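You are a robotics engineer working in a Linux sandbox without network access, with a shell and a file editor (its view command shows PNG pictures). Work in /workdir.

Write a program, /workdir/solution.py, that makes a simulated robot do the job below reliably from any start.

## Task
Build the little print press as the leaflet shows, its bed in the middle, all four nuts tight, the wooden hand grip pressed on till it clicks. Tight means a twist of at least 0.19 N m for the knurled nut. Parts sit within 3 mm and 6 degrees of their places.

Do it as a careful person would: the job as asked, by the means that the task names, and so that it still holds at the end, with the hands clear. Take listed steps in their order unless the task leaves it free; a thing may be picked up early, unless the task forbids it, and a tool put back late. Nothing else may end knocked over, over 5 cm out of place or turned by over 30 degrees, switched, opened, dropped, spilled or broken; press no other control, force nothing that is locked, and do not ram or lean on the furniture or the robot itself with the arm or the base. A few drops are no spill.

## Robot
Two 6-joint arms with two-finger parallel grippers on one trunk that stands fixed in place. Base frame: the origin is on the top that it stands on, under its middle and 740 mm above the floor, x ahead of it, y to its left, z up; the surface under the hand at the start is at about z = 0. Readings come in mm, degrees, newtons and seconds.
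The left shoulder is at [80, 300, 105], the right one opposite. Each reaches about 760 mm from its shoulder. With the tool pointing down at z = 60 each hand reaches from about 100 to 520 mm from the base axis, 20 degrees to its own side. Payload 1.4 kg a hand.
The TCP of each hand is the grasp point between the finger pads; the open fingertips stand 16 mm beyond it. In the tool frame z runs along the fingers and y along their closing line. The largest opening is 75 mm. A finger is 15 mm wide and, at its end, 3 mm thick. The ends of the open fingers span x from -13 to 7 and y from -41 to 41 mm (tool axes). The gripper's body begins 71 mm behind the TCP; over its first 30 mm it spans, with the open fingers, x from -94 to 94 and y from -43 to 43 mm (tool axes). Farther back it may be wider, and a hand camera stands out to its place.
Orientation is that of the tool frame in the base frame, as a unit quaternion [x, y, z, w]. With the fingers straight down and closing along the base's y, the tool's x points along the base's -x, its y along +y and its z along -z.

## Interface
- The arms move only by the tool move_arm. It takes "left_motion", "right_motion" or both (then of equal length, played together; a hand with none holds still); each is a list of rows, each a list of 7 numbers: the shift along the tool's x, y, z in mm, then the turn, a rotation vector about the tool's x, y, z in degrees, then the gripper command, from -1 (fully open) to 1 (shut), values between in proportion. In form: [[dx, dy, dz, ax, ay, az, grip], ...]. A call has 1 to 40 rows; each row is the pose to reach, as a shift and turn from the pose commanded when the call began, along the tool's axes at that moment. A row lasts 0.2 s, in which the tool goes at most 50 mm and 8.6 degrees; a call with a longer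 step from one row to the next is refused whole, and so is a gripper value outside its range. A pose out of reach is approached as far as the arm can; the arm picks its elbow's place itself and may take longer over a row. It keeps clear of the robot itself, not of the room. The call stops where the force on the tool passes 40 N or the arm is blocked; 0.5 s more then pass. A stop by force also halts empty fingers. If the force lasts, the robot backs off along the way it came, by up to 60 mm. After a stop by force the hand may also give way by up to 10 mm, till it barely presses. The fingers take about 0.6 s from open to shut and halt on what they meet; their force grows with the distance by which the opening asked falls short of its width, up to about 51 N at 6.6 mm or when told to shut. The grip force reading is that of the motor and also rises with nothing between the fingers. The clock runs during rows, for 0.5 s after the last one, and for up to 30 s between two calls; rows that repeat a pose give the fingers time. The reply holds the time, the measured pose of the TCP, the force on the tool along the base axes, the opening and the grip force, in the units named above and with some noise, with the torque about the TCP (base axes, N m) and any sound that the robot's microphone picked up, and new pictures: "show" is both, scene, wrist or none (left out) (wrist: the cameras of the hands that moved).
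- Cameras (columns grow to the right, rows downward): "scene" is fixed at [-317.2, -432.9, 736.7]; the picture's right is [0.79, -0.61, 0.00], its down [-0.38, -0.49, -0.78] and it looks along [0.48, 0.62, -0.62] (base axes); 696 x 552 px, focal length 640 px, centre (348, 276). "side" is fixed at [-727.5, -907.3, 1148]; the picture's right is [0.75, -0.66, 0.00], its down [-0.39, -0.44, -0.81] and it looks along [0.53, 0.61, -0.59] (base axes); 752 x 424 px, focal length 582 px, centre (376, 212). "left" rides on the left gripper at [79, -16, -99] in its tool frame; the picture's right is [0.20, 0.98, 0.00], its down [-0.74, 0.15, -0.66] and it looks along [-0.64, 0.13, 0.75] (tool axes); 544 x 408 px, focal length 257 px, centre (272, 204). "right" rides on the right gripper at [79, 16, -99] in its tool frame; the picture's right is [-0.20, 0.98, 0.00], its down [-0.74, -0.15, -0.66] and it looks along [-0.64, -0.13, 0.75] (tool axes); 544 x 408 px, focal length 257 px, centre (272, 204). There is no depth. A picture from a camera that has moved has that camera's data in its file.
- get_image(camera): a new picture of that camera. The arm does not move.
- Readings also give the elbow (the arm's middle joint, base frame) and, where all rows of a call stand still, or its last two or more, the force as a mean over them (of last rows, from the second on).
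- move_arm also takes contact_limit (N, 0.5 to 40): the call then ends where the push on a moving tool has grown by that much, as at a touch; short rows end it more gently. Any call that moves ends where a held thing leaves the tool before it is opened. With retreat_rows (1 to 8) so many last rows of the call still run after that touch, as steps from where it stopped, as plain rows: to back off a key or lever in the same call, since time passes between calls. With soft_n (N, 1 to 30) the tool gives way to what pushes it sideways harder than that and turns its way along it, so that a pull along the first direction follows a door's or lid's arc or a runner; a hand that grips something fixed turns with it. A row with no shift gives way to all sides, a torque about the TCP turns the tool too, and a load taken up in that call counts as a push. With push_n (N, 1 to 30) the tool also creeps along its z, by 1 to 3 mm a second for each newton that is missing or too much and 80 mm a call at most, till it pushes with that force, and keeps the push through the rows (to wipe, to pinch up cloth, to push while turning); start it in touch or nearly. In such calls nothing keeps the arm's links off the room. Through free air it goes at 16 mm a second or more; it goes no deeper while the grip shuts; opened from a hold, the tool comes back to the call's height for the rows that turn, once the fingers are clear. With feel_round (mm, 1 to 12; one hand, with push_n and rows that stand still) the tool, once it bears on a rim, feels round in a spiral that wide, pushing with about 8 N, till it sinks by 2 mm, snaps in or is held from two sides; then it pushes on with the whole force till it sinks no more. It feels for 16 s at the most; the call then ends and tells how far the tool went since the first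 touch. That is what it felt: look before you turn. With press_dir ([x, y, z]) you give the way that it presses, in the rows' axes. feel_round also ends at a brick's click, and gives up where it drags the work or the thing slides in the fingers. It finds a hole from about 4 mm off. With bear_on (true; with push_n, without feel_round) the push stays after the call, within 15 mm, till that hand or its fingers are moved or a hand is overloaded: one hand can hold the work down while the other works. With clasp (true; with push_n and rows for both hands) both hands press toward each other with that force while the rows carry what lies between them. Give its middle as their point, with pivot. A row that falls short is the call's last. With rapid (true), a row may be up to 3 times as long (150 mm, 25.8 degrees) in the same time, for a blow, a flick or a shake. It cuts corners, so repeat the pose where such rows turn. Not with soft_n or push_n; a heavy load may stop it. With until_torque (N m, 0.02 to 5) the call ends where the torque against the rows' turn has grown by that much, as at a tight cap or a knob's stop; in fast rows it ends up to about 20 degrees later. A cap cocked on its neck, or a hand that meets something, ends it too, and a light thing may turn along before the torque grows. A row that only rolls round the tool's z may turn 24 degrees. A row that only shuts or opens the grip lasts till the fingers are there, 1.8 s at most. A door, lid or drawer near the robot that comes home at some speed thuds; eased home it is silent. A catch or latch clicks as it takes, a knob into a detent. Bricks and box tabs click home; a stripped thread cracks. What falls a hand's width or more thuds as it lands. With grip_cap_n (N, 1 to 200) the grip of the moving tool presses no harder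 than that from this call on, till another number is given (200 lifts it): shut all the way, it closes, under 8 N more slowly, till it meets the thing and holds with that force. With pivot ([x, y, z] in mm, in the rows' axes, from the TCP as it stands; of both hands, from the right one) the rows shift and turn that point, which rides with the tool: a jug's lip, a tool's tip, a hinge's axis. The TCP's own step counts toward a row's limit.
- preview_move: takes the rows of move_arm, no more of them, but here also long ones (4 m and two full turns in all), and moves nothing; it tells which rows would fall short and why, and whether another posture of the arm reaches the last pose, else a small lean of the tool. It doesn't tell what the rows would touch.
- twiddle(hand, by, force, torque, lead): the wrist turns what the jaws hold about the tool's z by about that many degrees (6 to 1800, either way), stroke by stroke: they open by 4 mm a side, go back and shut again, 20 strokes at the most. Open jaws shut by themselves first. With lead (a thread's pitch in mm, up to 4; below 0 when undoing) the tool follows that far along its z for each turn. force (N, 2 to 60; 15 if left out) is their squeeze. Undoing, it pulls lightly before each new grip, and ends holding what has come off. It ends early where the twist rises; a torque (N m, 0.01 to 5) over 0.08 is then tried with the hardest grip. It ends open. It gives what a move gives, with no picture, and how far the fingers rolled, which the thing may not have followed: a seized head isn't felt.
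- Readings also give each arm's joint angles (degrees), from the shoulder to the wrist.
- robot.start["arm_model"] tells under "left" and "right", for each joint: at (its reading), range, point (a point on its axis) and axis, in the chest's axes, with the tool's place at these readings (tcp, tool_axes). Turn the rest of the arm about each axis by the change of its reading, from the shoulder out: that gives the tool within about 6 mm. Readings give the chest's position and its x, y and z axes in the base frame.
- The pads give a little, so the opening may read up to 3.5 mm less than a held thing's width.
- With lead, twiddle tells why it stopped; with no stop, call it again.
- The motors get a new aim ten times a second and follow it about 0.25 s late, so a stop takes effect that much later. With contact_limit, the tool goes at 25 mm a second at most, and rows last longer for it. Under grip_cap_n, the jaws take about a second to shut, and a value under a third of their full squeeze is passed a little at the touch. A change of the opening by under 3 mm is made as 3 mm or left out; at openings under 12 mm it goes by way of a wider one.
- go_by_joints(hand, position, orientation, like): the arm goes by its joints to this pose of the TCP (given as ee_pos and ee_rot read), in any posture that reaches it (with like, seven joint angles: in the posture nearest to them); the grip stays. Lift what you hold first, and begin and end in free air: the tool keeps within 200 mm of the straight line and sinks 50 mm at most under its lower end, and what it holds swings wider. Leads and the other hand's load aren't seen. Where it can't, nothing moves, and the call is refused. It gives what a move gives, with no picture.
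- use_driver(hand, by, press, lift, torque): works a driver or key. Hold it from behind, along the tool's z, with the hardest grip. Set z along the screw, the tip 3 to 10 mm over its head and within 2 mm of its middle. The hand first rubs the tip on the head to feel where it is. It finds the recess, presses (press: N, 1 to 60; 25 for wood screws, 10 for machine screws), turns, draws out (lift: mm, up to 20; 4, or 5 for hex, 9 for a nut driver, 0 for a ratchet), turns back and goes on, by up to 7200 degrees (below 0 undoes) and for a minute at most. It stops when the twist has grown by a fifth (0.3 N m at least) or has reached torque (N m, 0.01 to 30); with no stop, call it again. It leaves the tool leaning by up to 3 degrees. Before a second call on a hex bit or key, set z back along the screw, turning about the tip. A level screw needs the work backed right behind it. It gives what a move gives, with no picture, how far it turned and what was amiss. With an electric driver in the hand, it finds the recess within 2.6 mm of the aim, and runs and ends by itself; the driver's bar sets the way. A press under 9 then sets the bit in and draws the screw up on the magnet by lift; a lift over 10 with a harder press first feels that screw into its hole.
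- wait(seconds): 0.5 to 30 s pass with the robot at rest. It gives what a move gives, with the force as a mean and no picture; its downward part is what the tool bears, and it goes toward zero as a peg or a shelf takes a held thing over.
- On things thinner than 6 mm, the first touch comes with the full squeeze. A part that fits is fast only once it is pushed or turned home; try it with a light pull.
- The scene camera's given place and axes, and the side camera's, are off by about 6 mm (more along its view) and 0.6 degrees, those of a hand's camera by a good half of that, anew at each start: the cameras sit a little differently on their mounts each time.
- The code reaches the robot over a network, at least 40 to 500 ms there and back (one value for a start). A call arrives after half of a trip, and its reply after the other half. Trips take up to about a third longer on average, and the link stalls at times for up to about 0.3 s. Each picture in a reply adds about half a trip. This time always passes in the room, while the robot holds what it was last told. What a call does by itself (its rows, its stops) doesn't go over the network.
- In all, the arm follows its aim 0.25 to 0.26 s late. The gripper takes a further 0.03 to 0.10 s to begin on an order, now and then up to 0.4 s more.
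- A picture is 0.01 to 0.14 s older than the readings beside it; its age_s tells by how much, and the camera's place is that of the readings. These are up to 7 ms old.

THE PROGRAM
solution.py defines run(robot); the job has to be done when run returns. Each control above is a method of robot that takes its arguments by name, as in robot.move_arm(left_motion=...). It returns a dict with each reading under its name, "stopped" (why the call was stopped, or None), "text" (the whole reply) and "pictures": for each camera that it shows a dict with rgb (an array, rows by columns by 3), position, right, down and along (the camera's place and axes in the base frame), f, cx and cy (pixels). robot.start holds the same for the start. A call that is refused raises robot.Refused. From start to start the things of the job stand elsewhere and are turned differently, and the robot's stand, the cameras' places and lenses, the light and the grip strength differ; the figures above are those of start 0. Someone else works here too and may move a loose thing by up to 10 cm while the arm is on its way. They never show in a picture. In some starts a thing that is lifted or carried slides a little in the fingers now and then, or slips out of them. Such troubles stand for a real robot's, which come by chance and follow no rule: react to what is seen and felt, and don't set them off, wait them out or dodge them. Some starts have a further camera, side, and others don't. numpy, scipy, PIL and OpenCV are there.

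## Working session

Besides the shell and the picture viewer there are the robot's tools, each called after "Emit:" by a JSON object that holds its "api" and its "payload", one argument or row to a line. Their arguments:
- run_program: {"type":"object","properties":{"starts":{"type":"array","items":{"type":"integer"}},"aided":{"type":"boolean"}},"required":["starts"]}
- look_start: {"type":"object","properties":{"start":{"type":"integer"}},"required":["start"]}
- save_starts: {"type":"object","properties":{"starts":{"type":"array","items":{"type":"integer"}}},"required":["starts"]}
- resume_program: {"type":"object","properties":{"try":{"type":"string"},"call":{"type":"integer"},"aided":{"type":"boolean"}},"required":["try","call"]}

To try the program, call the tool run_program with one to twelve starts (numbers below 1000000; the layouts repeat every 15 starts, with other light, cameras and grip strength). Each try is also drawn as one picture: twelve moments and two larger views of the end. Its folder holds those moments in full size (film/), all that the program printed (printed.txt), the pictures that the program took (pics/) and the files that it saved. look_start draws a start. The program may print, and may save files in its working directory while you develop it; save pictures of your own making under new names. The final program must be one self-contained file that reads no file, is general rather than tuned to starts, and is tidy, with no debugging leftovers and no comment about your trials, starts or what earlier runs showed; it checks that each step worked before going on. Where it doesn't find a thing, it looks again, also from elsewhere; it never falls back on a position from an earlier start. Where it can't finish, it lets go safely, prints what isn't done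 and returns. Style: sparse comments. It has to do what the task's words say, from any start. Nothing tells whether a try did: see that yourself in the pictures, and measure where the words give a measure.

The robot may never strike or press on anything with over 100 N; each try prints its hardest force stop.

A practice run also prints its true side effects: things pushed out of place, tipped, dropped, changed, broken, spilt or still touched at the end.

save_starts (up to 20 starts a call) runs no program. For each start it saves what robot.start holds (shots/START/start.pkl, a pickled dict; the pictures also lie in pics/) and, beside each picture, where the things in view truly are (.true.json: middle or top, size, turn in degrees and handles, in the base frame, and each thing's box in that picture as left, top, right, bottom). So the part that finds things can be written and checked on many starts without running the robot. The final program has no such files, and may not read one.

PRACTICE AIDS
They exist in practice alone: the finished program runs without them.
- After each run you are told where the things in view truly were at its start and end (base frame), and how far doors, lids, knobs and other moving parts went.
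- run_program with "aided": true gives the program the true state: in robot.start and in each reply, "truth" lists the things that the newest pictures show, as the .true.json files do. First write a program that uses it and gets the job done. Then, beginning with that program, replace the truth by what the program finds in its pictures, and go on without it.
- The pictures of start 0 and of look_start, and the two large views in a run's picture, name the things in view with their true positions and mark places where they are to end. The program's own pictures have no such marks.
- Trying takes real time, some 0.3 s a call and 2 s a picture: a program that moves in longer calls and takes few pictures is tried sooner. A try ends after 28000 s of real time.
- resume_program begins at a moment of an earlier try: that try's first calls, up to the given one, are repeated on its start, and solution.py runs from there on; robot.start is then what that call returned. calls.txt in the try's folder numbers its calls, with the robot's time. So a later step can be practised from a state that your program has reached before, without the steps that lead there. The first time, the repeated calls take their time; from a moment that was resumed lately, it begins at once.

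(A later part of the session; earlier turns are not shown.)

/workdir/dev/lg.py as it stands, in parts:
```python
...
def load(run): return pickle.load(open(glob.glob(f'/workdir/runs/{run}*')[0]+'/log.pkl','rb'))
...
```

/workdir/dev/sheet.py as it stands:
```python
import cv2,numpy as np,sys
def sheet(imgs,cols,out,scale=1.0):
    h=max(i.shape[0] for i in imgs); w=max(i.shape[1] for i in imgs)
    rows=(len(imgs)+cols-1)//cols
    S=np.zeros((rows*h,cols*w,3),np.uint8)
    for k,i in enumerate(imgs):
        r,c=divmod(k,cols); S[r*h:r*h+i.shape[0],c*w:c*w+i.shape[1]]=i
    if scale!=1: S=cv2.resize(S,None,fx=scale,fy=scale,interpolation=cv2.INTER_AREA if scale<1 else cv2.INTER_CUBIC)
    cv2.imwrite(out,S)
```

```bash
cd /workdir; for f in solution.py dev/exp.py dev/seed.py dev/dbg.py dev/lg.py dev/vs.py dev/ed.py dev/e.sh dev/o.sh dev/fake.py dev/meas.py; do echo "### $f"; cat $f; done; ls runs; cat dev/resume.txt
```

```text
### solution.py
import sys; sys.path[:0]=['/workdir','/workdir/dev']
import traceback, dbg, seed, exp
from sol import *
def run(robot):
    spy=dbg.Spy(robot)
    try:
        if robot.start['clock']>1: exp.resumed(dbg.load_state(open('/workdir/dev/resume.txt').read().strip(),spy))
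        else: exp.fresh(spy)
    except Exception:
        dbg.note(traceback.format_exc()); print(traceback.format_exc()[-100:])
    finally: spy.save()
### dev/exp.py
import dbg,seed
from sol import *
def fresh(spy):
    job=Job(spy); job.start()
    for t in job.scene.things: dbg.note('THING',t.kind.name,t.at[:3,3],heading(t.at),t.sure)
    seed.fill(job.scene); resumed(job)
def resumed(job):
    job.build(PARTS[:8]); dbg.note_state(job)
### dev/seed.py
import os,re,dbg
from sol import *
from truth import truth
NAME={'press base':BASE,'short bearing block':SHORT,'tall bearing block':TALL,'yoke':YOKE,'plain steel roller':STEEL,'brass drive roller':BRASS,'white guide roller':GUIDE,'press bed':BED,'lino block':LINO,'knurled nut':NUT}
def start_no(): return int(re.search(r'start(\d+)',os.getcwd()).group(1))
def true_things(s):
    out=[]
    for t in truth(s%15):
        k=NAME[t['name']]; x,y,z=t['centre']; yaw=t['yaw']+(0 if k is BASE else 90)
        if k in(STEEL,BRASS,GUIDE): yaw=-90
        else: z=t['foot_top_z'][0]
        if k is BASE: z=0
        if k is BRASS: y+=9.5; br=(x,y)
        out.append(Thing(k,flat(x,y,z,yaw)))
    out.append(Thing(WHEEL,flat(br[0]-44,br[1]-160,35,-90)))
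    return out
def fill(sc):
    for t in true_things(start_no()):
        if not any(apart(t.at,o.at)[0]<(25 if t.kind in(NUT,GUIDE) else 45) for o in sc.of(t.kind)) and len(sc.of(t.kind))<t.kind.count:
            t.local=shift(*(sc.base.at[:2,3]-[b for b in true_things(start_no()) if b.kind is BASE][0].at[:2,3]))@t.local
            sc.things.append(t); dbg.note('SEEDED',t.kind.name,t.at[:3,3])
            if t.kind.stand: sc.stands[t.kind]=flat(*t.at[:2,3],0,heading(t.at))
### dev/dbg.py
import numpy as np, cv2, os, time, pickle
np.set_printoptions(precision=2,suppress=True,linewidth=200)
class G: f=None; n=0; view=None; img=None; quiet=False; calls=0; clock=0; save=True; t0=time.time(); fits=[]; views={}
def fmt(a):
    if isinstance(a,(float,np.floating)): return '%.2f'%a
    return str(a)
def note(*a):
    if G.quiet: return
    if G.f is None: G.f=open('out.txt','w')
    G.f.write('[%d %.0f] '%(G.calls,G.clock)+' '.join(fmt(x) for x in a)+'\n'); G.f.flush()
def flush():
    if G.img is not None and G.save:
        os.makedirs('views',exist_ok=True); cv2.imwrite('views/%03d.jpg'%G.n,G.img[::-1,::-1],[1,92]); G.img=None
def note_view(view,arm):
    flush(); G.n+=1; G.view=view; G.views[G.n]=dict(camera=view.camera.copy(),free=np.packbits(view.free),tool=arm.at,side=arm.side,gap=arm.gap,call=len(G.spy.L)-1)
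    im=(255*(view.rgb[:,:,::-1]/255.)**.8).astype('u1'); G.img=cv2.resize(im,None,fx=2,fy=2,interpolation=cv2.INTER_CUBIC)
    note('view',G.n,arm.side,'tcp',arm.at[:3,3],'gap',arm.gap,'q',arm.read_q.round())
def note_fit(tag,kind,fit):
    import sol
    at=fit.view.camera@fit.seen
    G.fits.append((tag,kind.name,fit.quality,fit.colour,fit.share,at)); keep_fit(tag,kind,fit)
    note('  ',tag,kind.name,'q %.2f c %.2f s %.2f'%(fit.quality,fit.colour,fit.share),at[:3,3].round(1),'yaw %.1f'%sol.heading(at),'far %.0f'%np.linalg.norm(fit.seen[:3,3]))
    if G.img is not None and (tag!='anew' or fit.quality>.55):
        col=(0,255,0) if fit.quality>.62 else (255,0,255)
        for q in sol.Outline(fit.view,fit.shape,fit.seen,fit.others).uv: cv2.circle(G.img,tuple(np.int32(np.round(((q+.5)*2-.5)*16))),9,col,-1,cv2.LINE_AA,4)
class Spy:
    def __init__(s,robot): G.spy=s; s.r=robot; s.start=robot.start; s.Refused=robot.Refused; s.L=[('start',{},robot.start)]
    def __getattr__(s,name):
        def call(**k):
            r=getattr(s.r,name)(**k); G.calls+=1; G.clock=r.get('clock',G.clock); s.L.append((name,k,r))
            snd=[l for l in r['text'].split('\n') if 'sound' in l or 'hear' in l or 'microphone' in l]
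            if snd: note('SOUND',snd)
            return r
        return call
    def save(s): flush(); pickle.dump(s.L,open('log.pkl','wb')); pickle.dump((G.views,G.kept),open('fits.pkl','wb'))
def keep_fit(tag,kind,fit): G.kept.append((G.n,tag,kind.name,fit.quality,fit.seen,fit.view.camera.copy()))
G.kept=[]
def _consts():
    import sol
    return {k.name:k for k in (sol.BASE,sol.FINGERS)+sol.PARTS}
def note_state(job):
    if G.quiet: return
    C=_consts(); ids={id(v):k for k,v in C.items()}; ids[id(job.robot)]='robot'
    class P(pickle.Pickler):
        def persistent_id(s,o): return ids.get(id(o))
    os.makedirs('states',exist_ok=True); lf=job.scene.leaflet; poses,lf.poses=lf.poses,None
    P(open('states/%d.pkl'%G.calls,'wb')).dump(job); lf.poses=poses
def load_state(path,robot):
    import sol
    C=_consts(); C['robot']=robot
    class U(pickle.Unpickler):
        def persistent_load(s,k): return C[k]
    job=U(open(path,'rb')).load(); sc=job.scene; sc.leaflet.poses=sol.Leaflet().poses
    for a in sc.arms: slot=sc.slots[a.side]; a.errors=sc.state[slot[0]:slot[-1]+1]
    G.calls=int(os.path.basename(path)[:-4]); return job
### dev/lg.py
import sys; sys.path[:0]=['/workdir','/workdir/dev']
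import pickle,glob,cv2,numpy as np
from sheet import sheet
def load(run): return pickle.load(open(glob.glob(f'/workdir/runs/{run}*')[0]+'/log.pkl','rb'))
def pics(L):
    "index = view number; (side, picture, reading before)"
    P=[]
    for i,(n,k,r) in enumerate(L):
        if n=='get_image': P.append((k['camera'],r['pictures'][k['camera']],L[i-1][2]))
    return P
def crop(p,box,s,g=.8):
    "box in the 2x flipped view"
    im=p['rgb'][::-1,::-1,::-1]; a,b,c,d=[v//2 for v in box]
    return cv2.resize((255*(im[b:d,a:c]/255.)**g).astype('u1'),None,fx=s,fy=s,interpolation=cv2.INTER_CUBIC)
from sol import *
import dbg; dbg.G.quiet=True
KIND={k.name:k for k in (BASE,)+PARTS}
class Run:
    def __init__(s,run):
        s.dir=glob.glob(f'/workdir/runs/{run}*')[0]; s.L=load(run); s.views,s.kept=pickle.load(open(s.dir+'/fits.pkl','rb'))
    def pic(s,n):
        d=s.views[n]; return s.L[d['call']][2]['pictures'][d['side']]
    def view(s,n):
        d=s.views[n]; v=View(s.pic(n)); v.camera=d['camera']; v.free=np.unpackbits(d['free'])[:v.free.size].reshape(v.free.shape); v.tool=d['tool']; return v
    def seen(s,n,kind): return [k[4] for k in s.kept if k[0]==n and k[2]==kind.name and k[1]=='measure']
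def draw(f,s=3,gamma=.7,pad=12,box=None):
    v=f.view; uv=Outline(v,f.shape,f.seen,f.others).uv
    if len(uv)==0: uv=np.array([[100,100.]])
    if box is None: box=np.r_[np.maximum(uv.min(0)-pad,0),np.minimum(uv.max(0)+pad,v.rgb.shape[1::-1])].astype(int)
    im=(255*(v.rgb[box[1]:box[3],box[0]:box[2],::-1]/255.)**gamma).astype('u1'); im=cv2.resize(im,None,fx=s,fy=s,interpolation=cv2.INTER_CUBIC)
    for q in uv: cv2.circle(im,tuple(np.int32(np.round(((q+.5-box[:2])*s-.5)*16))),14,(0,0,255),-1,cv2.LINE_AA,4)
    return np.ascontiguousarray(im[::-1,::-1])
### dev/vs.py
import sys,cv2; sys.path.insert(0,'/workdir/dev')
from sheet import sheet
import glob
run=glob.glob(f'/workdir/runs/{sys.argv[1]}*')[0]; ns=sys.argv[2].split(','); sc=float(sys.argv[3]) if len(sys.argv)>3 else .6
ims=[]
for n in ns:
    im=cv2.imread(f'{run}/views/{int(n):03d}.jpg'); cv2.putText(im,n,(5,30),0,1,(0,255,0),2)
    if len(sys.argv)>4:
        a,b,c,d=map(int,sys.argv[4].split(',')); im=im[b:d,a:c]
    ims.append(im)
sheet(ims,min(len(ims),2 if len(ims)<5 else 3),'/workdir/v/a.png',sc)
### dev/ed.py
def sub(f,a,b,n=1):
    f='/workdir/src/'+{p[0]:p for p in __import__('os').listdir('/workdir/src')}[f] if len(f)==1 else f
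    s=open(f).read(); assert s.count(a)>=1,(f,a); assert n==0 or s.count(a)==1,('many',f,a); open(f,'w').write(s.replace(a,b))
def cut(f,a,b,new):
    "replace from the start of a up to (not including) b; b None = end"
    f='/workdir/src/'+{p[0]:p for p in __import__('os').listdir('/workdir/src')}[f]
    s=open(f).read(); i=s.index(a); j=len(s) if b is None else s.index(b,i+1); open(f,'w').write(s[:i]+new+s[j:])
### dev/e.sh
# e.sh run [from] [lines]: events only
sh /workdir/dev/o.sh $1 "${2:-PLAN}" 5000 | grep -v "measure\|view\|stop\|THING\|File\|~~\|  self\.\|\^^" | sed 's/ grip \[.*\] / p/' | cut -c1-${4:-120}| head -${3:-70}
### dev/o.sh
# o.sh run from-pattern lines
f=$(ls -d /workdir/runs/$1*)/out.txt
grep -v "anew\|learn" $f | sed 's/stopped in row/row/; s/: the force on the tool changed.*got//; s/bearing block//; s/guide roller//' | awk -v p="$2" 'f||$0~p{f=1;print}' | uniq | cut -c1-${4:-170} | head -${3:-60}
### dev/fake.py
# planner-only check of all layouts, with true places
import sys; sys.path[:0]=['/workdir','/workdir/dev']
import sol,dbg,pickle,time
from sol import *
from truth import truth
dbg.G.quiet=True
NAME={'press base':BASE,'short bearing block':SHORT,'tall bearing block':TALL,'yoke':YOKE,'plain steel roller':STEEL,'brass drive roller':BRASS,'white guide roller':GUIDE,'press bed':BED,'lino block':LINO,'knurled nut':NUT}
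def setup(s):
    class R: start=pickle.load(open(f'/workdir/shots/{s}/start.pkl','rb'))
    job=Job(R); sc=job.scene
    for c in ('scene','side'): sc.glance(R.start['pictures'][c])
    for t in truth(s):
        k=NAME[t['name']]; x,y,z=t['centre']; yaw=t['yaw']+(0 if k is BASE else 90)
        if k in(STEEL,BRASS,GUIDE): yaw=-90 if z>15 else -90+RNG.normal(0,12)
        else: z=t['foot_top_z'][0]
        if k is BRASS: y+=9.5; br=(x,y)
        th=Thing(k,flat(x,y,z,yaw)); sc.things.append(th)
        if k.stand: sc.stands[k]=flat(x,y,0,yaw)
        if k is BASE: sc.base=th
    sc.things.append(Thing(WHEEL,flat(br[0]-44,br[1]-155,35,-90))); sc.stands[WHEEL]=flat(br[0]-44,br[1]-155,0,-90)
    while len(sc.of(NUT))<4: sc.things.append(Thing(NUT,flat(br[0]+190,br[1]-140-40*len(sc.of(NUT)),0,0)))
    for a in sc.arms: a.read_q=park_joints(a)
    return job
def pitch(g): return np.degrees(np.arccos(-g[2,2]))*np.sign(-g[2,0])
if __name__=='__main__':
  for s in map(int,sys.argv[1:]):
    job=setup(s); sc=job.scene; out=[]; t0=time.time()
    for kind in PARTS:
        n=0
        while sum(t.done for t in sc.of(kind))<kind.count and n<kind.count*3:
            n+=1; m=plan(sc,[t for t in sc.of(kind) if not t.done],job.seats[kind])
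            if m is None:
                out.append(kind.name[:5]+':NONE')
                for t,se in zip([t for t in sc.of(kind) if not t.done],job.seats[kind]): t.local,t.parent,t.done=se,sc.base,True
                break
            arm,th=m.source.arm,m.source.thing; seat=hasattr(m.goal,'seat')
            q0=joints(arm.foot,th.at@m.take@m.grip@shift(z=-STANDOFF)); r0=sc.room(arm).route(park_joints(arm),q0,arm.hand(75))
            q1=joints(arm.foot,shift(z=LIFT)@th.at@m.take@m.grip)
            th.local,th.parent,arm.load=inv(m.grip),arm,th
            way,rise=way_in(kind,m.goal.seat) if seat else (UP,LIFT)
            q2=joints(arm.foot,shift(*(sc.base.at[:3,:3]@way*rise))@m.goal.at@m.put@m.grip); r1=sc.room(arm).route(q1,q2,arm.hand(kind.width)); arm.load=None
            if seat:
                th.local,th.parent,th.done=m.goal.seat,sc.base,True
                job.seats[kind]=[x for x in job.seats[kind] if x is not m.goal.seat]
                if kind is BRASS: job.seats[WHEEL]=[x for x in WHEEL.seats if x[0,0]*m.goal.seat[0,0]>0]
            else: th.local,th.parent=m.goal.at,None
            out.append(f"{kind.name[:4]}{arm.side[0].upper()}{'' if seat else '>T'} {m.cost:.1f}/{pitch(m.grip):.0f}"+('!r0' if r0 is None else '')+('!r1' if r1 is None else ''))
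    print(s,'%.0fs'%(time.time()-t0),' | '.join(out),flush=True)
### dev/meas.py
import sys; sys.path[:0]=['/workdir','/workdir/dev']
import sol
from sol import *
from show import pics,sheet
import pickle,time
np.set_printoptions(precision=2,suppress=True,linewidth=170)
RINGS=[(16,7.5,-6,3),(-1,7.5,-17,7.5),(-17,8,-27,13),(-38,9,-46,20),(-53,9,-67,25),(-66,10,-93,24)]
def tool(r,side): return pose(Rotation.from_quat(r[side+'_ee_rot']).as_matrix(),r[side+'_ee_pos'])
def mk(p,r,side,margin=8):
    v=View(p); v.X=inv(tool(r,side))@v.camera; gap=r[side+'_finger_gap']; v.r=r; v.side=side
    for sg in (1,-1):
        for pair in zip(RINGS,RINGS[1:]):
            v.cover(carry(inv(v.X),[[x,sg*(gap/2+t),z] for z,a,b,tt in pair for x in (a,b) for t in (0,tt)]),margin)
    v.cover(carry(inv(v.X),[[x,y,z] for x in (9,-93) for y in (-50,50) for z in (-63,-90)]),margin)
    return v
def draw(f,s=3,gamma=.7,pad=12,box=None):
    v=f.view; uv=Outline(v,f.shape,f.seen,f.others).uv
    if len(uv)==0: uv=np.array([[100,100.]])
    if box is None: box=np.r_[np.maximum(uv.min(0)-pad,0),np.minimum(uv.max(0)+pad,v.rgb.shape[1::-1])].astype(int)
    im=(255*(v.rgb[box[1]:box[3],box[0]:box[2],::-1]/255.)**gamma).astype('u1'); im=cv2.resize(im,None,fx=s,fy=s,interpolation=cv2.INTER_CUBIC)
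    for q in uv: cv2.circle(im,tuple(np.int32(np.round(((q+.5-box[:2])*s-.5)*16))),12,(0,255,0),-1,cv2.LINE_AA,4)
    return im
def first(v,shape,O,own=spread((3,3,.5),(.2,.2,3)),cam=spread(5,2)):
    M=inv(v.camera)@O; A=adjoint(inv(M)@inv(v.X)); return Fit(v,shape,M,own+A@cam@A.T)
def bundle(make,par,free,fits,n=6,reach=2,pw=.3,bias=False):
    par={k:v+(0.0137*(1+i*.37) if k in free else 0) for i,(k,v) in enumerate(par.items())}
    for it in range(n):
        nP=len(free); N=nP+6*len(fits)+1; H=np.eye(N)*1e-6; g=np.zeros(N); H[:nP,:nP]+=np.eye(nP)*pw; sh=make(**par); H[-1,-1]=1 if bias else 1e9
        for j,f in enumerate(fits):
            f.shape=sh; L=Outline(f.view,sh,f.seen,f.others); off,st=L.match(f.view,reach if it<n-2 else 1.5); eye=inv(f.seen)[:3,3]
            P0=sh.edges(eye)[0]; idx=np.linalg.norm(P0[None]-L.points[:,None],axis=2).argmin(1)
            J=np.zeros((len(off),N)); J[:,nP+6*j:nP+6*j+6]=L.slopes(f.view,f.seen); J[:,-1]=L.inward
            for k,name in enumerate(free):
                for e in (1e-3,-1e-3):
                    P1=make(**{**par,name:par[name]+e}).edges(eye)[0]
                    if len(P1)==len(P0): break
                J[:,k]=((f.view.project(carry(f.seen,P1[idx]))-L.uv)*L.normals).sum(1)/e
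            w=st**2/(1+(off/.8)**2)**2/.3**2; H+=J.T@(w[:,None]*J); g+=J.T@(w*off)
            sl=slice(nP+6*j,nP+6*j+6); H[sl,sl]+=f.prior; g[sl]-=f.prior@log6(inv(f.guess)@f.seen); f.rms=np.sqrt((w*off**2).sum()/w.sum())
        x=np.linalg.solve(H,g)
        for k,name in enumerate(free): par[name]+=x[k]
        for j,f in enumerate(fits): f.seen=f.seen@exp6(x[nP+6*j:nP+6*j+6])
    for f in fits: f.shape=make(**par)
    sd=np.sqrt(np.diag(np.linalg.inv(H)))
    print(' '.join(f'{k}={par[k]:.2f}({sd[i]:.2f})' for i,k in enumerate(free)),'bias %.2f'%x[-1],'rms %.3f'%np.mean([f.rms for f in fits]))
    return par
002_start3
003_start3
004_start3
005_start13
006_start13
007_start13
010_start1
011_start0
012_start0
012_start2
012_start3
013_start3
013_start4
014_start3
014_start4
015_start3
015_start4cat: dev/resume.txt: No such file or directory
```

View /workdir/start0/pics/000_scene.png

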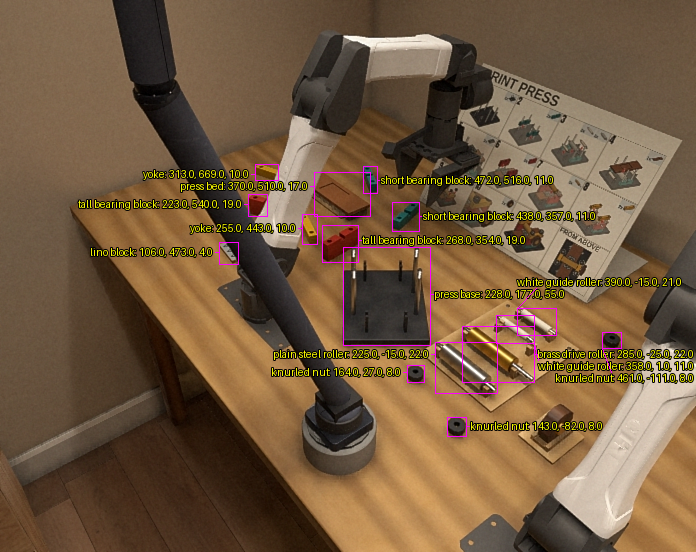

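```bash
cd /workdir; ls runs/015_start4 runs/015_start4/states runs/015_start4/film; sh dev/e.sh 015_start4 "PLAN yoke" 60 150; cat dev/truth.py
```

```text
runs/015_start4:
calls.txt
film
film.png
fits.pkl
log.pkl
out.txt
pics
printed.txt
solution.py
states
views

runs/015_start4/film:
00_0s.png
01_53s.png
02_97s.png
03_160s.png
04_252s.png
05_353s.png
06_543s.png
07_714s.png
08_879s.png
09_1086s.png
10_1272s.png
11_1545s.png

runs/015_start4/states:
110.pkl
138.pkl
169.pkl
210.pkl
237.pkl
272.pkl
297.pkl
331.pkl
359.pkl
369.pkl
379.pkl
391.pkl
420.pkl
471.pkl
521.pkl
569.pkl
57.pkl
619.pkl
671.pkl
84.pkl
[359 700] PLAN yoke left cost 0.74 from [195.12 360.05   0.01] to [304.75 162.32  74.1 ] p15.00 True
[367 720] grip yoke gap 15.20 off [-0.55  0.46 -0.25]
[369 725] SOUND ['heard: thud']
[369 725] TROUBLE the yoke is not in the hand
[369 725] PLAN yoke left cost 1.23 from [456.63 431.05  -0.01] to [304.76 162.31  74.1 ] p22.00 True
[377 741] grip yoke gap 15.20 off [ 0.74 -0.59  0.44]
[379 747] SOUND ['heard: thud']
[379 747] TROUBLE the yoke is not in the hand
[382 752] found yoke [274.36 332.43  -0.01] 166.52 again
[382 752] PLAN yoke left cost 0.74 from [274.36 332.43  -0.01] to [304.13  58.31  74.24] p15.00 True
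[390 766] grip yoke gap 15.60 off [-0.64 -0.5   0.33]
[391 768] TROUBLE the yoke is not in the hand
[394 773] PLAN yoke left cost 0.74 from [274.99 331.87  -0.01] to [304.84 162.26  74.14] p15.00 True
[400 784] grip yoke gap 15.60 off [-0.31 -0.44  0.47]
[411 802] peck yoke miss 0.27 dist 28.77 aim 27.50 [ 0.5 -0.1 -1.4]
[415 807] down yoke 0.36 [1.09 0.61 0.38] [1.3 0.  1.7]
[420 815] inspect yoke True [-0.87  0.37  0.46] [-0.7   0.13  0.08]
[471 933] TROUBLE no yoke found
[521 1065] TROUBLE no yoke found
[555 1145] found hand p-91.77 again
[569 1182] TROUBLE no yoke found
[619 1311] TROUBLE no yoke found
[671 1437] TROUBLE no yoke found
[698 1514] found yoke [344.7  213.63  -0.03] 13.75 again
[698 1514] PLAN yoke left cost 1.74 from [344.7  213.63  -0.03] to [160.   0.   0.] p0.00 False
[704 1532] grip yoke gap 19.40 off [-0.5  -0.54  0.79]
[708 1544] TROUBLE the yoke cannot be made out in the hand
[708 1544] Traceback (most recent call last):
    else: exp.fresh(spy)
    seed.fill(job.scene); resumed(job)
    job.build(PARTS[:8]); dbg.note_state(job)
    return self.put_down(arm, move.goal.at @ move.put)
    raise Trouble(f"the {thing.kind.name} cannot be made out in the hand")
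sol.Trouble: the yoke cannot be made out in the hand

import json,glob
def truth(s):
    T={}
    for f in glob.glob(f'/workdir/shots/{s}/pics/*.true.json'):
        for t in json.load(open(f))['things']:
            T[(t['name'],tuple(t['centre']) if 'centre' in t else str(t))]=t
    return [T[k] for k in sorted(T)]
```

```bash
cd /workdir; python -c "
import sys; sys.path[:0]=['dev']
from lg import *
L=load('015_start4')
for i in list(range(366,370))+list(range(376,380))+list(range(389,392))+list(range(399,403)):
    n,k,r=L[i]
    print(i,n,{a:(len(b),np.round(b[-1],1).tolist()) if 'motion' in a else b for a,b in k.items()}, r.get('stopped'), r.get('left_ee_pos'), r.get('left_finger_gap'), r.get('left_grasp_force'), r.get('left_force'))
print(L[369][2]['text'])
"; cat runs/015_start4/printed.txt | tail -30
```

```text
366 move_arm {'left_motion': (4, [0.0, 1.7, 29.4, -0.1, 0.1, 0.0, 0.2]), 'contact_limit': 8} None [178.6, 358.2, 27.2] 30.4 0.1 [-0.8, -0.5, 0.0]
367 move_arm {'left_motion': (2, [0.0, 0.0, 0.0, 0.0, 0.0, 0.0, 1.0])} None [178.1, 358.9, 26.8] 15.2 52.9 [-1.2, -0.9, 2.1]
368 move_arm {'left_motion': (6, [-9.0, -1.3, -34.8, 0.0, 0.2, -0.1, 1.0])} None [179.4, 359.0, 62.3] 15.2 53.2 [0.2, 0.1, -1.0]
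369 move_arm {'left_motion': (21, [-190.4, -136.8, -35.7, -8.9, 1.4, -23.2, 1.0])} stopped in row 12 (left hand): the held thing left the tool; the commanded pose is now the measured one [272.5, 296.2, 142.4] 0.0 37.8 [-1.2, 0.3, -1.7]
376 move_arm {'left_motion': (1, [-0.1, -0.4, -0.4, 0.1, 0.0, 0.1, 0.2])} None [448.2, 423.3, 26.2] 29.6 0.0 [-1.6, -0.2, 0.1]
377 move_arm {'left_motion': (2, [0.0, 0.0, 0.0, 0.0, 0.0, 0.0, 1.0])} None [448.1, 422.8, 25.8] 15.2 53.3 [1.3, 1.4, 2.8]
378 move_arm {'left_motion': (6, [-11.7, 1.0, -33.4, 0.0, -0.0, -0.0, 1.0])} None [447.3, 422.3, 57.7] 15.2 52.7 [-1.1, 0.3, -0.8]
379 move_arm {'left_motion': (19, [185.7, 197.6, -157.0, 33.7, -0.7, 90.9, 1.0])} stopped in row 14 (left hand): the held thing left the tool; the commanded pose is now the measured one [329.6, 194.2, 142.5] 0.0 41.1 [1.5, -0.4, 0.3]
389 move_arm {'left_motion': (1, [0.2, 0.3, -0.2, -0.2, -0.0, -0.1, 0.2])} None [255.7, 332.0, 24.9] 29.6 0.1 [-0.8, 0.5, -0.7]
390 move_arm {'left_motion': (2, [0.0, 0.0, 0.0, 0.0, 0.0, 0.0, 1.0])} None [255.9, 331.9, 25.1] 15.6 53.3 [-0.4, 1.0, -1.0]
391 move_arm {'left_motion': (6, [-8.8, -1.9, -34.8, -0.1, -0.1, -0.2, 1.0])} stopped in row 5 (left hand): the held thing left the tool; the commanded pose is now the measured one [256.4, 332.2, 48.2] 0.0 40.7 [-0.2, 0.9, -1.3]
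399 move_arm {'left_motion': (4, [-0.7, 1.3, 30.0, -0.0, -0.1, -0.0, 0.2]), 'contact_limit': 8} None [255.0, 332.8, 25.6] 30.8 0.0 [1.1, 0.9, 0.6]
400 move_arm {'left_motion': (2, [0.0, 0.0, 0.0, 0.0, 0.0, 0.0, 1.0])} None [255.2, 332.3, 25.1] 15.6 52.5 [-0.7, -0.2, 0.9]
401 move_arm {'left_motion': (6, [-8.5, -2.0, -34.4, 0.1, 0.1, 0.1, 1.0])} None [255.1, 331.8, 59.3] 15.6 53.1 [0.9, -0.2, -2.0]
402 move_arm {'left_motion': (12, [-83.7, -156.7, -66.1, -5.6, 0.7, -12.7, 1.0])} None [288.0, 169.1, 152.9] 15.6 53.5 [0.1, 0.8, 0.6]
clock: 725.3
left_ee_pos: [272.5, 296.2, 142.4]
left_ee_rot: [0.092, 0.99, -0.02, 0.106]
left_force: [-1.2, 0.3, -1.7]
left_moment: [-0.04, -0.03, 0.0]
left_finger_gap: 0.0
left_grasp_force: 37.8
left_joint angles: [0.4, -14.5, 0.0, 112.3, 70.1, 86.7, -9.9]
left_elbow: [13.9, 299.9, 360.9]
right_ee_pos: [258.1, -320.2, 209.9]
right_ee_rot: [0.08, 0.97, 0.016, 0.23]
right_force: [0.7, 0.1, 0.1]
right_moment: [0.02, 0.02, -0.01]
right_finger_gap: 74.9
right_grasp_force: 0.1
right_joint angles: [-9.1, -26.6, 0.0, 106.2, 74.1, 86.3, 1.1]
right_elbow: [-36.9, -284.0, 341.1]
left joints allow a turn about the tool's z of: [110.0, -140.0]
chest position: [-0.1, 0.2, 104.9]
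chest axes: [[1.0, 0.0, 0.0], [0.0, 1.0, 0.0], [0.0, 0.0, 1.0]]
heard: thud
stopped in row 12 (left hand): the held thing left the tool; the commanded pose is now the measured one
ng.kind.name} cannot be made out in the hand")
sol.Trouble: the yoke cannot be made out in the hand
```

View /workdir/runs/015_start4/film.png

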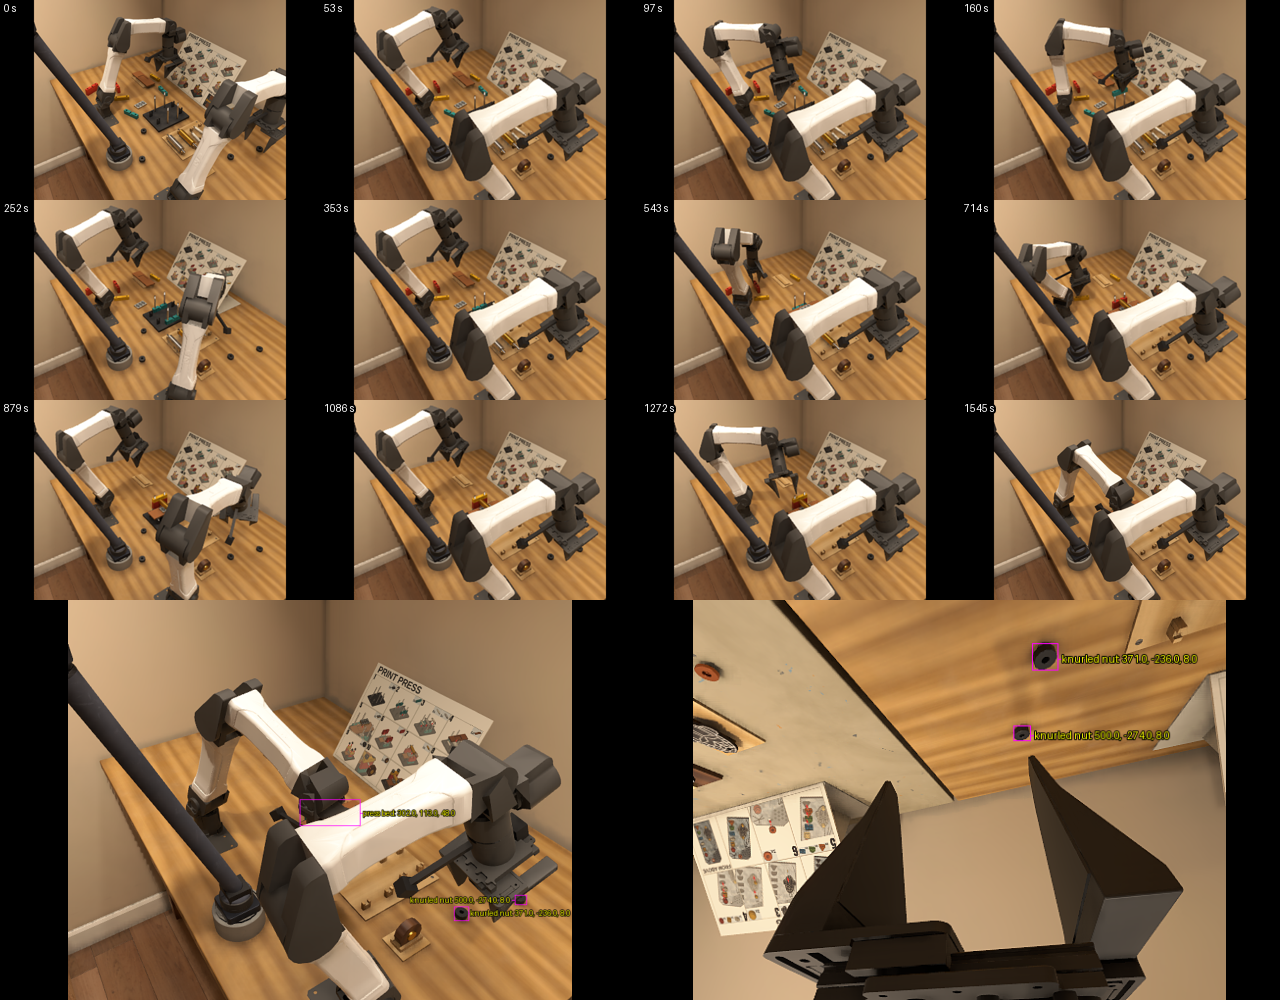

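```bash
cd /workdir; for r in 015_start4 015_start3 014_start4 014_start3 013_start4 012_start2 012_start0; do echo $r; awk '/\] grip /{g=1; name=$4" "$5; next} g&&/learn/&&!/press base/{print "   ",name,$0; g=0} /not in the hand/{print $0; g=0}' runs/$r/out.txt | cut -c1-140; done
```

```text
015_start4
    short bearing [60 135]    learn short bearing block d [-1.19 -5.03  0.47] [-0.22  0.01  0.7 ] strain 1.1
    short bearing [68 152]    learn short bearing block d [ 0.65  0.06 -0.14] [ 0.04 -0.19  0.27] strain 0.4
    short bearing [88 194]    learn short bearing block d [4.35 6.81 0.73] [-0.21 -0.32  0.81] strain 2.6
    short bearing [95 211]    learn short bearing block d [-0.98 -0.27 -0.6 ] [-0.64  0.23 -0.38] strain 1.7
    white guide [113 249]    learn white guide roller d [-4.01 -0.65 -0.1 ] [ 0.02  0.11 -0.77] strain 0.7
    white guide [122 266]    learn white guide roller d [-0.18 -0.14 -0.78] [-0.02  0.36 -0.21] strain 0.3
    white guide [141 300]    learn white guide roller d [-0.19 -2.77  1.86] [-0.27 -0.21 -0.68] strain 0.7
    white guide [152 318]    learn white guide roller d [ 0.98  0.62 -0.34] [ 0.08 -1.9  -0.47] strain 3.9
    steel roller [173 360]    learn steel roller d [ 4.49 -0.13  5.24] [-0.33  0.88 -0.08] strain 5.2
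    steel roller [182 376]    learn steel roller d [0.22 0.28 3.42] [ 0.01 -0.25 -0.14] strain 3.8
    bed left [214 434]    learn bed d [ 0.11 -1.9   0.4 ] [-0.14  0.04 -0.06] strain 0.2
    bed gap [221 450]    learn bed d [ 0.87  0.18 -0.43] [-0.04  0.07  0.43] strain 1.0
    lino block [240 482]    learn lino block d [ 1.73 -1.03 -0.82] [ 0.03 -0.04  0.02] strain 0.5
    lino block [249 499]    learn lino block d [ 0.61 -0.08 -0.08] [ 0.06  0.02 -0.21] strain 0.3
    tall bearing [275 540]    learn tall bearing block d [ 0.87 -0.69  0.23] [ 0.17 -0.36 -0.44] strain 0.6
    tall bearing [282 556]    learn tall bearing block d [ 0.35 -0.21 -0.29] [-0.39  0.03 -0.29] strain 0.8
    tall bearing [300 590]    learn tall bearing block d [1.65 0.91 1.01] [0.78 0.43 0.01] strain 2.7
    tall bearing [308 612]    learn tall bearing block d [-0.31  0.06  0.5 ] [ 0.02  0.84 -0.21] strain 0.3
    brass roller [335 660]    learn brass roller d [-0.11  1.27  0.68] [0.11 0.56 0.57] strain 1.2
    brass roller [342 674]    learn brass roller d [-0.38  0.34 -0.83] [ 0.03 -0.66 -0.41] strain 1.6
    yoke left [363 712]    learn yoke d [-0.65 -0.15 -0.56] [-0.23 -0.25  0.07] strain 0.6
[369 725] TROUBLE the yoke is not in the hand
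    yoke left [372 732]    learn yoke d [-0.98 -0.16 -0.45] [0.42 0.4  0.49] strain 0.9
[379 747] TROUBLE the yoke is not in the hand
    yoke left [385 757]    learn yoke d [-1.54  1.23 -0.57] [-0.08 -0.19 -0.24] strain 0.5
[391 768] TROUBLE the yoke is not in the hand
    yoke left [397 778]    learn yoke d [ 0.48 -0.61 -0.13] [0.1  0.13 0.06] strain 0.1
    yoke gap [404 791]    learn yoke d [ 0.75  0.03 -0.09] [-0.1   0.16  0.08] strain 0.2
    yoke left [701 1525]    learn yoke d [-2.65 -6.53 -4.39] [-0.05  0.27  0.27] strain 8.7
015_start3
    short bearing [64 138]    learn short bearing block d [ 2.09 -2.84  1.88] [0.14 0.35 0.44] strain 2.0
    short bearing [73 151]    learn short bearing block d [ 2.46 -0.06  0.89] [-0.36 -0.34 -0.19] strain 2.0
    short bearing [90 180]    learn short bearing block d [-3.7   1.   -2.29] [ 0.62 -0.3  -0.39] strain 1.9
    short bearing [100 195]    learn short bearing block d [ 0.45 -0.26  0.85] [-0.29  0.2  -0.54] strain 1.3
    white guide [118 228]    learn white guide roller d [ 1.25  3.63 -3.3 ] [ 0.65  0.34 -0.77] strain 1.7
    white guide [127 244]    learn white guide roller d [ 0.4  -0.13  0.57] [-0.01  0.03 -0.37] strain 0.4
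    white guide [147 273]    learn white guide roller d [-0.86 -0.52 -0.24] [ 0.03  0.3  -0.63] strain 0.2
    white guide [156 290]    learn white guide roller d [0.96 0.05 0.15] [ 0.01  0.45 -0.28] strain 0.5
    steel roller [192 336]    learn steel roller d [ 6.33 -1.21  1.12] [-0.19 -0.27 -0.58] strain 2.5
    steel roller [200 351]    learn steel roller d [ 1.49 -0.15  0.37] [-0.   -0.06 -0.07] strain 0.6
    bed left [221 386]    learn bed d [-9.06 -6.9   0.49] [ 0.57  0.45 -1.61] strain 7.9
    bed gap [228 399]    learn bed d [-2.25 -0.01 -0.06] [ 0.31 -0.01 -0.01] strain 1.6
    lino block [253 439]    learn lino block d [-5.26 -7.78 -3.92] [ 0.11 -2.04 -1.08] strain 17.4
    lino block [261 452]    learn lino block d [-0.71  0.35  1.71] [0.62 3.48 1.03] strain 5.5
014_start4
    short bearing [66 149]    learn short bearing block d [-1.59 -4.88  0.56] [-0.2  -0.19  0.05] strain 1.2
    short bearing [74 165]    learn short bearing block d [ 1.92 -0.02 -0.58] [-0.06  0.06  0.36] strain 1.3
    no longer [77 169]    learn short bearing block d [ 0.04  0.01 -0.03] [ 0.01 -0.01  0.03] strain 0.0
    short bearing [92 205]    learn short bearing block d [1.27 8.85 2.6 ] [-0.03 -0.23  1.27] strain 3.3
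    short bearing [101 221]    learn short bearing block d [ 0.01 -0.05 -0.42] [ 0.1  -0.08  0.39] strain 0.6
    short bearing [110 245]    learn short bearing block d [ 4.14 -2.69  0.77] [ 0.35  0.11 -1.16] strain 2.4
    short bearing [119 265]    learn short bearing block d [ 1.6  -0.    0.73] [-0.33 -0.32 -0.42] strain 1.6
    white guide [138 304]    learn white guide roller d [ 1.88 -2.81  1.  ] [-0.22  0.18 -2.63] strain 1.0
    white guide [146 320]    learn white guide roller d [ 0.31  0.14 -0.61] [ 0.02  0.14 -0.44] strain 0.8
    white guide [265 492]    learn white guide roller d [-0.41  0.39  0.66] [-0.06 -0.09 -0.99] strain 0.2
    white guide [272 506]    learn white guide roller d [1.32 0.48 0.61] [ 0.06 -0.23 -0.17] strain 2.4
    steel roller [291 543]    learn steel roller d [3.17 2.11 0.52] [ 0.01  0.45 -1.1 ] strain 1.6
    steel roller [298 558]    learn steel roller d [1.76 0.25 0.69] [ 0.01 -0.73  0.16] strain 1.3
    bed left [317 598]    learn bed d [ 0.03 -3.19  0.2 ] [-0.21 -0.32 -0.55] strain 1.1
    bed gap [326 617]    learn bed d [ 1.38  0.39 -0.14] [0.1  0.02 0.51] strain 1.4
014_start3
    short bearing [66 139]    learn short bearing block d [2.96 2.39 3.79] [ 0.32 -0.94 -1.09] strain 3.1
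    short bearing [76 160]    learn nut d [1.87 0.84 0.02] [ 0.29 -0.13  0.12] strain 0.4
    short bearing [79 168]    learn short bearing block d [-4.58  3.45 -1.43] [ 0.71 -0.68  0.47] strain 3.8
    short bearing [88 183]    learn short bearing block d [2.06 0.04 0.32] [-0.02  0.1  -0.06] strain 1.1
    short bearing [121 245]    learn short bearing block d [-0.05 -3.32  0.81] [ 0.03  0.54 -0.19] strain 1.5
    short bearing [130 259]    learn short bearing block d [0.4  0.23 1.38] [0.14 0.02 0.16] strain 0.8
    white guide [158 302]    learn white guide roller d [-3.53  3.33 -3.57] [ 0.65  0.36 -0.23] strain 2.7
    white guide [166 317]    learn white guide roller d [ 2.63 -0.11  0.06] [-0.01  0.07 -0.49] strain 1.8
    white guide [188 348]    learn white guide roller d [-4.21  2.38  2.  ] [-0.19 -0.35 -0.52] strain 2.1
    white guide [196 364]    learn white guide roller d [-0.84 -0.19  1.91] [-0.03 -1.05 -0.1 ] strain 1.4
    steel roller [240 418]    learn steel roller d [19.74 -2.3   3.64] [-0.59 -0.42  1.36] strain 24.8
    steel roller [249 433]    learn steel roller d [5.92 0.42 1.11] [0.02 1.6  0.07] strain 11.0
    no longer [254 440]    learn steel roller d [ 0.7   0.02 -0.33] [ 0.    0.   -0.03] strain 0.1
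    bed left [299 497]    learn bed d [-2.73 -0.9   2.41] [-0.07 -0.67 -0.55] strain 3.4
    bed gap [309 518]    learn bed d [ 0.02 -0.16  0.02] [-0.29 -0.01  0.14] strain 0.4
013_start4
    short bearing [63 154]    learn short bearing block d [ 2.73 -1.48 -0.79] [ 1.59 -0.43  0.11] strain 9.2
    short bearing [71 171]    learn short bearing block d [-0.95 -0.1   0.71] [-1.08  0.18 -0.78] strain 7.7
    short bearing [90 211]    learn short bearing block d [-0.78  1.31 15.49] [-2.36 -1.61 -0.98] strain 4.8
    short bearing [99 231]    learn short bearing block d [3.99 0.24 0.  ] [-0.73  0.17 -0.08] strain 5.6
    white guide [157 332]    learn white guide roller d [-12.73   2.06  -8.81] [ 0.88  1.05 -1.  ] strain 16.0
    white guide [160 339]    learn white guide roller d [14.28 -1.41 -9.59] [0.02 0.41 0.87] strain 18.2
012_start2
    short bearing [93 214]    learn short bearing block d [-3.92  4.33  1.97] [ 0.56 -0.36 -0.72] strain 2.2
    short bearing [102 226]    learn lino block d [0.33 0.8  0.38] [ 0.01 -0.45  0.25] strain 0.7
    short bearing [106 239]    learn short bearing block d [ 0.36 -2.04  1.59] [-1.87 -0.01 -0.04] strain 8.1
    short bearing [116 258]    learn short bearing block d [0.92 0.45 0.69] [ 0.81 -0.09  0.25] strain 3.5
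    no longer [119 261]    learn short bearing block d [ 0.06  0.05 -0.05] [ 0.2  -0.04  0.06] strain 0.2
    short bearing [131 284]    learn short bearing block d [-0.98 -3.98  2.75] [-0.44  0.67  0.22] strain 2.6
[139 295] TROUBLE the short bearing block is not in the hand
012_start0
    short bearing [89 190]    learn short bearing block d [ 0.04  0.7  -1.72] [ 1.8  -0.02 -0.02] strain 12.6
    short bearing [97 206]    learn short bearing block d [ 1.4  -1.33 -0.56] [-0.56 -0.49  0.18] strain 7.4
    short bearing [115 239]    learn short bearing block d [ 1.76  1.47 -0.8 ] [ 0.11 -0.36  0.09] strain 1.0
    short bearing [125 257]    learn short bearing block d [ 0.21 -0.25 -0.07] [ 0.17  0.08 -0.24] strain 0.8
    short bearing [134 276]    learn short bearing block d [5.2  4.82 5.45] [0.77 0.28 0.09] strain 2.9
    short bearing [142 290]    learn short bearing block d [2.34 0.06 1.78] [-0.27  0.57  0.12] strain 2.2
    white guide [159 324]    learn white guide roller d [-3.46  7.32 -8.48] [ 0.39 -0.6  -1.03] strain 9.3
    white guide [165 333]    learn white guide roller d [10.4   5.09  3.64] [ 0.31 -0.78  0.24] strain 7.5
    white guide [173 345]    learn white guide roller d [1.61 1.16 3.66] [ 0.02 -0.81 -0.5 ] strain 13.9
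    white guide [189 368]    learn white guide roller d [ 5.26  0.35 -8.87] [-0.11  0.11 -0.61] strain 8.7
    white guide [196 378]    learn white guide roller d [-1.76 -0.86  0.03] [-0.06  0.9   0.52] strain 1.8
    white guide [203 388]    learn white guide roller d [ 2.67 -0.66 -3.82] [-0.03  0.28 -0.46] strain 3.5
    white guide [209 397]    learn white guide roller d [ 0.29  0.57 -1.11] [-0.01  0.23 -0.02] strain 0.5
    white guide [216 407]    learn white guide roller d [ 1.87  0.36 -2.32] [-0.01  0.14  0.4 ] strain 1.3
    white guide [223 417]    learn white guide roller d [ 0.78 -0.38 -1.4 ] [-0.01  0.14 -0.42] strain 0.5
    white guide [229 426]    learn white guide roller d [-3.31 -0.52  0.8 ] [-0.04  0.34  0.18] strain 0.7
    white guide [235 435]    learn white guide roller d [ 3.12 -0.55 -1.58] [ 0.    0.32 -0.2 ] strain 1.3
    white guide [242 446]    learn white guide roller d [ 0.87  0.79 -3.57] [-0.03  0.44  0.31] strain 3.5
    white guide [249 455]    learn white guide roller d [ 1.18 -0.41 -1.12] [-0.01  0.12 -0.01] strain 0.4
    white guide [255 464]    learn white guide roller d [ 2.84  0.26 -2.99] [-0.01  0.45 -0.16] strain 3.1
    white guide [261 474]    learn white guide roller d [ 0.8   1.19 -2.51] [-0.01  0.13  0.37] strain 1.6
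    white guide [267 482]    learn white guide roller d [-0.23 -0.75 -0.2 ] [-0.02  0.45 -0.17] strain 0.5
    white guide [273 492]    learn white guide roller d [ 0.26 -0.76  0.47] [-0.    0.35 -0.05] strain 0.3
```

```bash
cd /workdir; sh dev/o.sh 015_start3 "PLAN lino" 40 200; grep -n "learn lino" runs/015_start3/out.txt | head -12
```

```text
[249 426] PLAN lino block left cost 2.36 from [135.99 130.03  -0.01] to [329.31  34.36  50.01] grip [-2.59  0.   21.9 ] 15.00 True
[253 439] view 53 left tcp [140.   151.31  89.17] gap 74.80 q [-62. -26.  42.  63.  -9.  38.]
[253 439]    measure lino block q 0.78 c 0.97 s 1.00 [142.6 123.4  -3.9] yaw 77.6 far 210
[257 445] grip lino block gap 34.80 off [-1.06 -0.35 -0.22]
[261 452] view 54 left tcp [330.96  38.74 147.17] gap 34.80 q [-44.  22. -18.  77. -11.  47.]
[261 452]    measure press base q 0.93 c 0.44 s 0.46 [329.7  36.8  -0.1] yaw 177.1 far 244
[261 452]    measure lino block q 0.67 c 0.37 s 0.70 [330.6  36.4 127. ] yaw -92.0 far 138
[264 457] view 55 left tcp [330.4   39.15  79.96] gap 34.80 q [-43.  20.   1.  59. -14.  48.]
[264 457]    measure press base q 0.94 c 0.46 s 0.30 [329.7  35.7   0.3] yaw 177.1 far 183
[264 457]    measure lino block q 0.69 c 0.55 s 0.72 [329.9  36.1  59.5] yaw -92.6 far 138
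[270 463]   stop left row 4 (left hand) [ 0.7 -0.1  2.1] []
[270 463] peck lino block miss 0.65 dist 3.67 aim -1.50 [ 0.7 -0.1  2.1]
[273 465] view 56 left tcp [330.07  36.59  77.24] gap 34.80 q [-42.  19.   2.  57. -15.  49.]
[273 465]    measure press base q 0.95 c 0.45 s 0.30 [328.7  33.9   0.7] yaw 176.9 far 179
[273 465]    measure lino block q 0.75 c 0.62 s 0.71 [330.3  34.8  56.9] yaw -92.5 far 138
[277 470]   stop left row 3 (left hand) [-1.4  0.3 -0.5] []
[277 470] peck lino block miss 0.54 dist 4.32 aim -1.50 [-1.4  0.3 -0.5]
[280 472] view 57 left tcp [329.73  37.21  77.51] gap 34.80 q [-42.  19.   2.  57. -16.  49.]
[280 472]    measure press base q 0.94 c 0.46 s 0.30 [328.5  34.4   0.5] yaw 176.8 far 179
[280 472]    measure lino block q 0.72 c 0.61 s 0.72 [330.1  34.1  56.9] yaw -92.7 far 139
[285 478]   stop left row 4 (left hand) [ 1.4 -1.1  2. ] []
[285 478] peck lino block miss 0.39 dist 3.32 aim -1.50 [ 1.4 -1.1  2. ]
[288 480] view 58 left tcp [330.    36.42  79.53] gap 34.80 q [-42.  20.   1.  59. -16.  49.]
[288 480]    measure press base q 0.94 c 0.48 s 0.31 [329.   34.3  -0.1] yaw 176.8 far 181
[288 480]    measure lino block q 0.72 c 0.60 s 0.72 [330.   33.5  59.3] yaw -92.7 far 139
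[294 487]   stop left row 3 (left hand) [0.6 0.5 1.1] []
[294 487] peck lino block miss 0.97 dist 3.57 aim -1.50 [0.6 0.5 1.1]
[297 489] view 59 left tcp [330.27  37.59  77.92] gap 34.80 q [-42.  20.   1.  58. -16.  50.]
[297 489]    measure press base q 0.93 c 0.44 s 0.31 [330.1  35.8   0.8] yaw 177.2 far 179
[297 489]    measure lino block q 0.71 c 0.67 s 0.71 [329.6  32.6  56.3] yaw -92.9 far 140
[300 493]   stop left row 4 (left hand) [-0.3 -0.5  2.7] []
[300 493] peck lino block miss 0.28 dist 2.53 aim -1.50 [-0.3 -0.5  2.7]
[303 495] view 60 left tcp [331.53  38.59  79.42] gap 34.80 q [-41.  20.   1.  59. -17.  50.]
[303 495]    measure press base q 0.96 c 0.48 s 0.31 [329.6  35.2   0.1] yaw 177.1 far 181
[303 495]    measure lino block q 0.71 c 0.62 s 0.71 [331.2  34.6  58.8] yaw -92.5 far 139
[309 501]   stop left row 4 (left hand) [0.2 0.  1.9] []
[309 501] peck lino block miss 0.65 dist 2.90 aim -1.50 [0.2 0.  1.9]
[312 504] view 61 left tcp [331.51  39.69  78.5 ] gap 34.80 q [-41.  19.   2.  58. -17.  50.]
[312 504]    measure press base q 0.95 c 0.46 s 0.30 [329.5  35.    1. ] yaw 177.0 far 180
[312 504]    measure lino block q 0.72 c 0.68 s 0.70 [331.1  36.2  57.6] yaw -92.7 far 139
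24:[9 15]    learn lino block d [ 0.  -0.  -0.9] [ 0.3  -0.05  0.  ] strain 0.3
357:[253 439]    learn lino block d [-5.26 -7.78 -3.92] [ 0.11 -2.04 -1.08] strain 17.4
363:[261 452]    learn lino block d [-0.71  0.35  1.71] [0.62 3.48 1.03] strain 5.5
368:[264 457]    learn lino block d [0.26 0.14 0.07] [0.68 0.74 0.09] strain 1.2
375:[273 465]    learn lino block d [-0.33  0.05  0.36] [0.73 0.79 0.52] strain 1.9
382:[280 472]    learn lino block d [ 0.66  0.35 -0.54] [ 0.6  -0.33  0.47] strain 1.9
389:[288 480]    learn lino block d [ 0.02  0.23 -0.03] [0.39 0.46 0.42] strain 1.0
396:[297 489]    learn lino block d [ 1.02  0.43 -0.71] [0.23 0.04 0.16] strain 2.3
403:[303 495]    learn lino block d [-0.36 -0.13  0.29] [0.3  0.4  0.04] strain 0.7
410:[312 504]    learn lino block d [-0.52 -0.04  0.47] [0.3  0.61 0.21] strain 0.6
417:[319 511]    learn lino block d [ 1.16  0.28 -0.78] [ 0.02  0.06 -0.19] strain 1.7
424:[324 516]    learn lino block d [ 0.13  0.17 -0.11] [0.12 0.01 0.21] strain 0.4
```

```bash
cd /workdir; python dev/vs.py 015_start3 53,54,55,60 0.9 250,150,850,650
```

```text
(no output)
```

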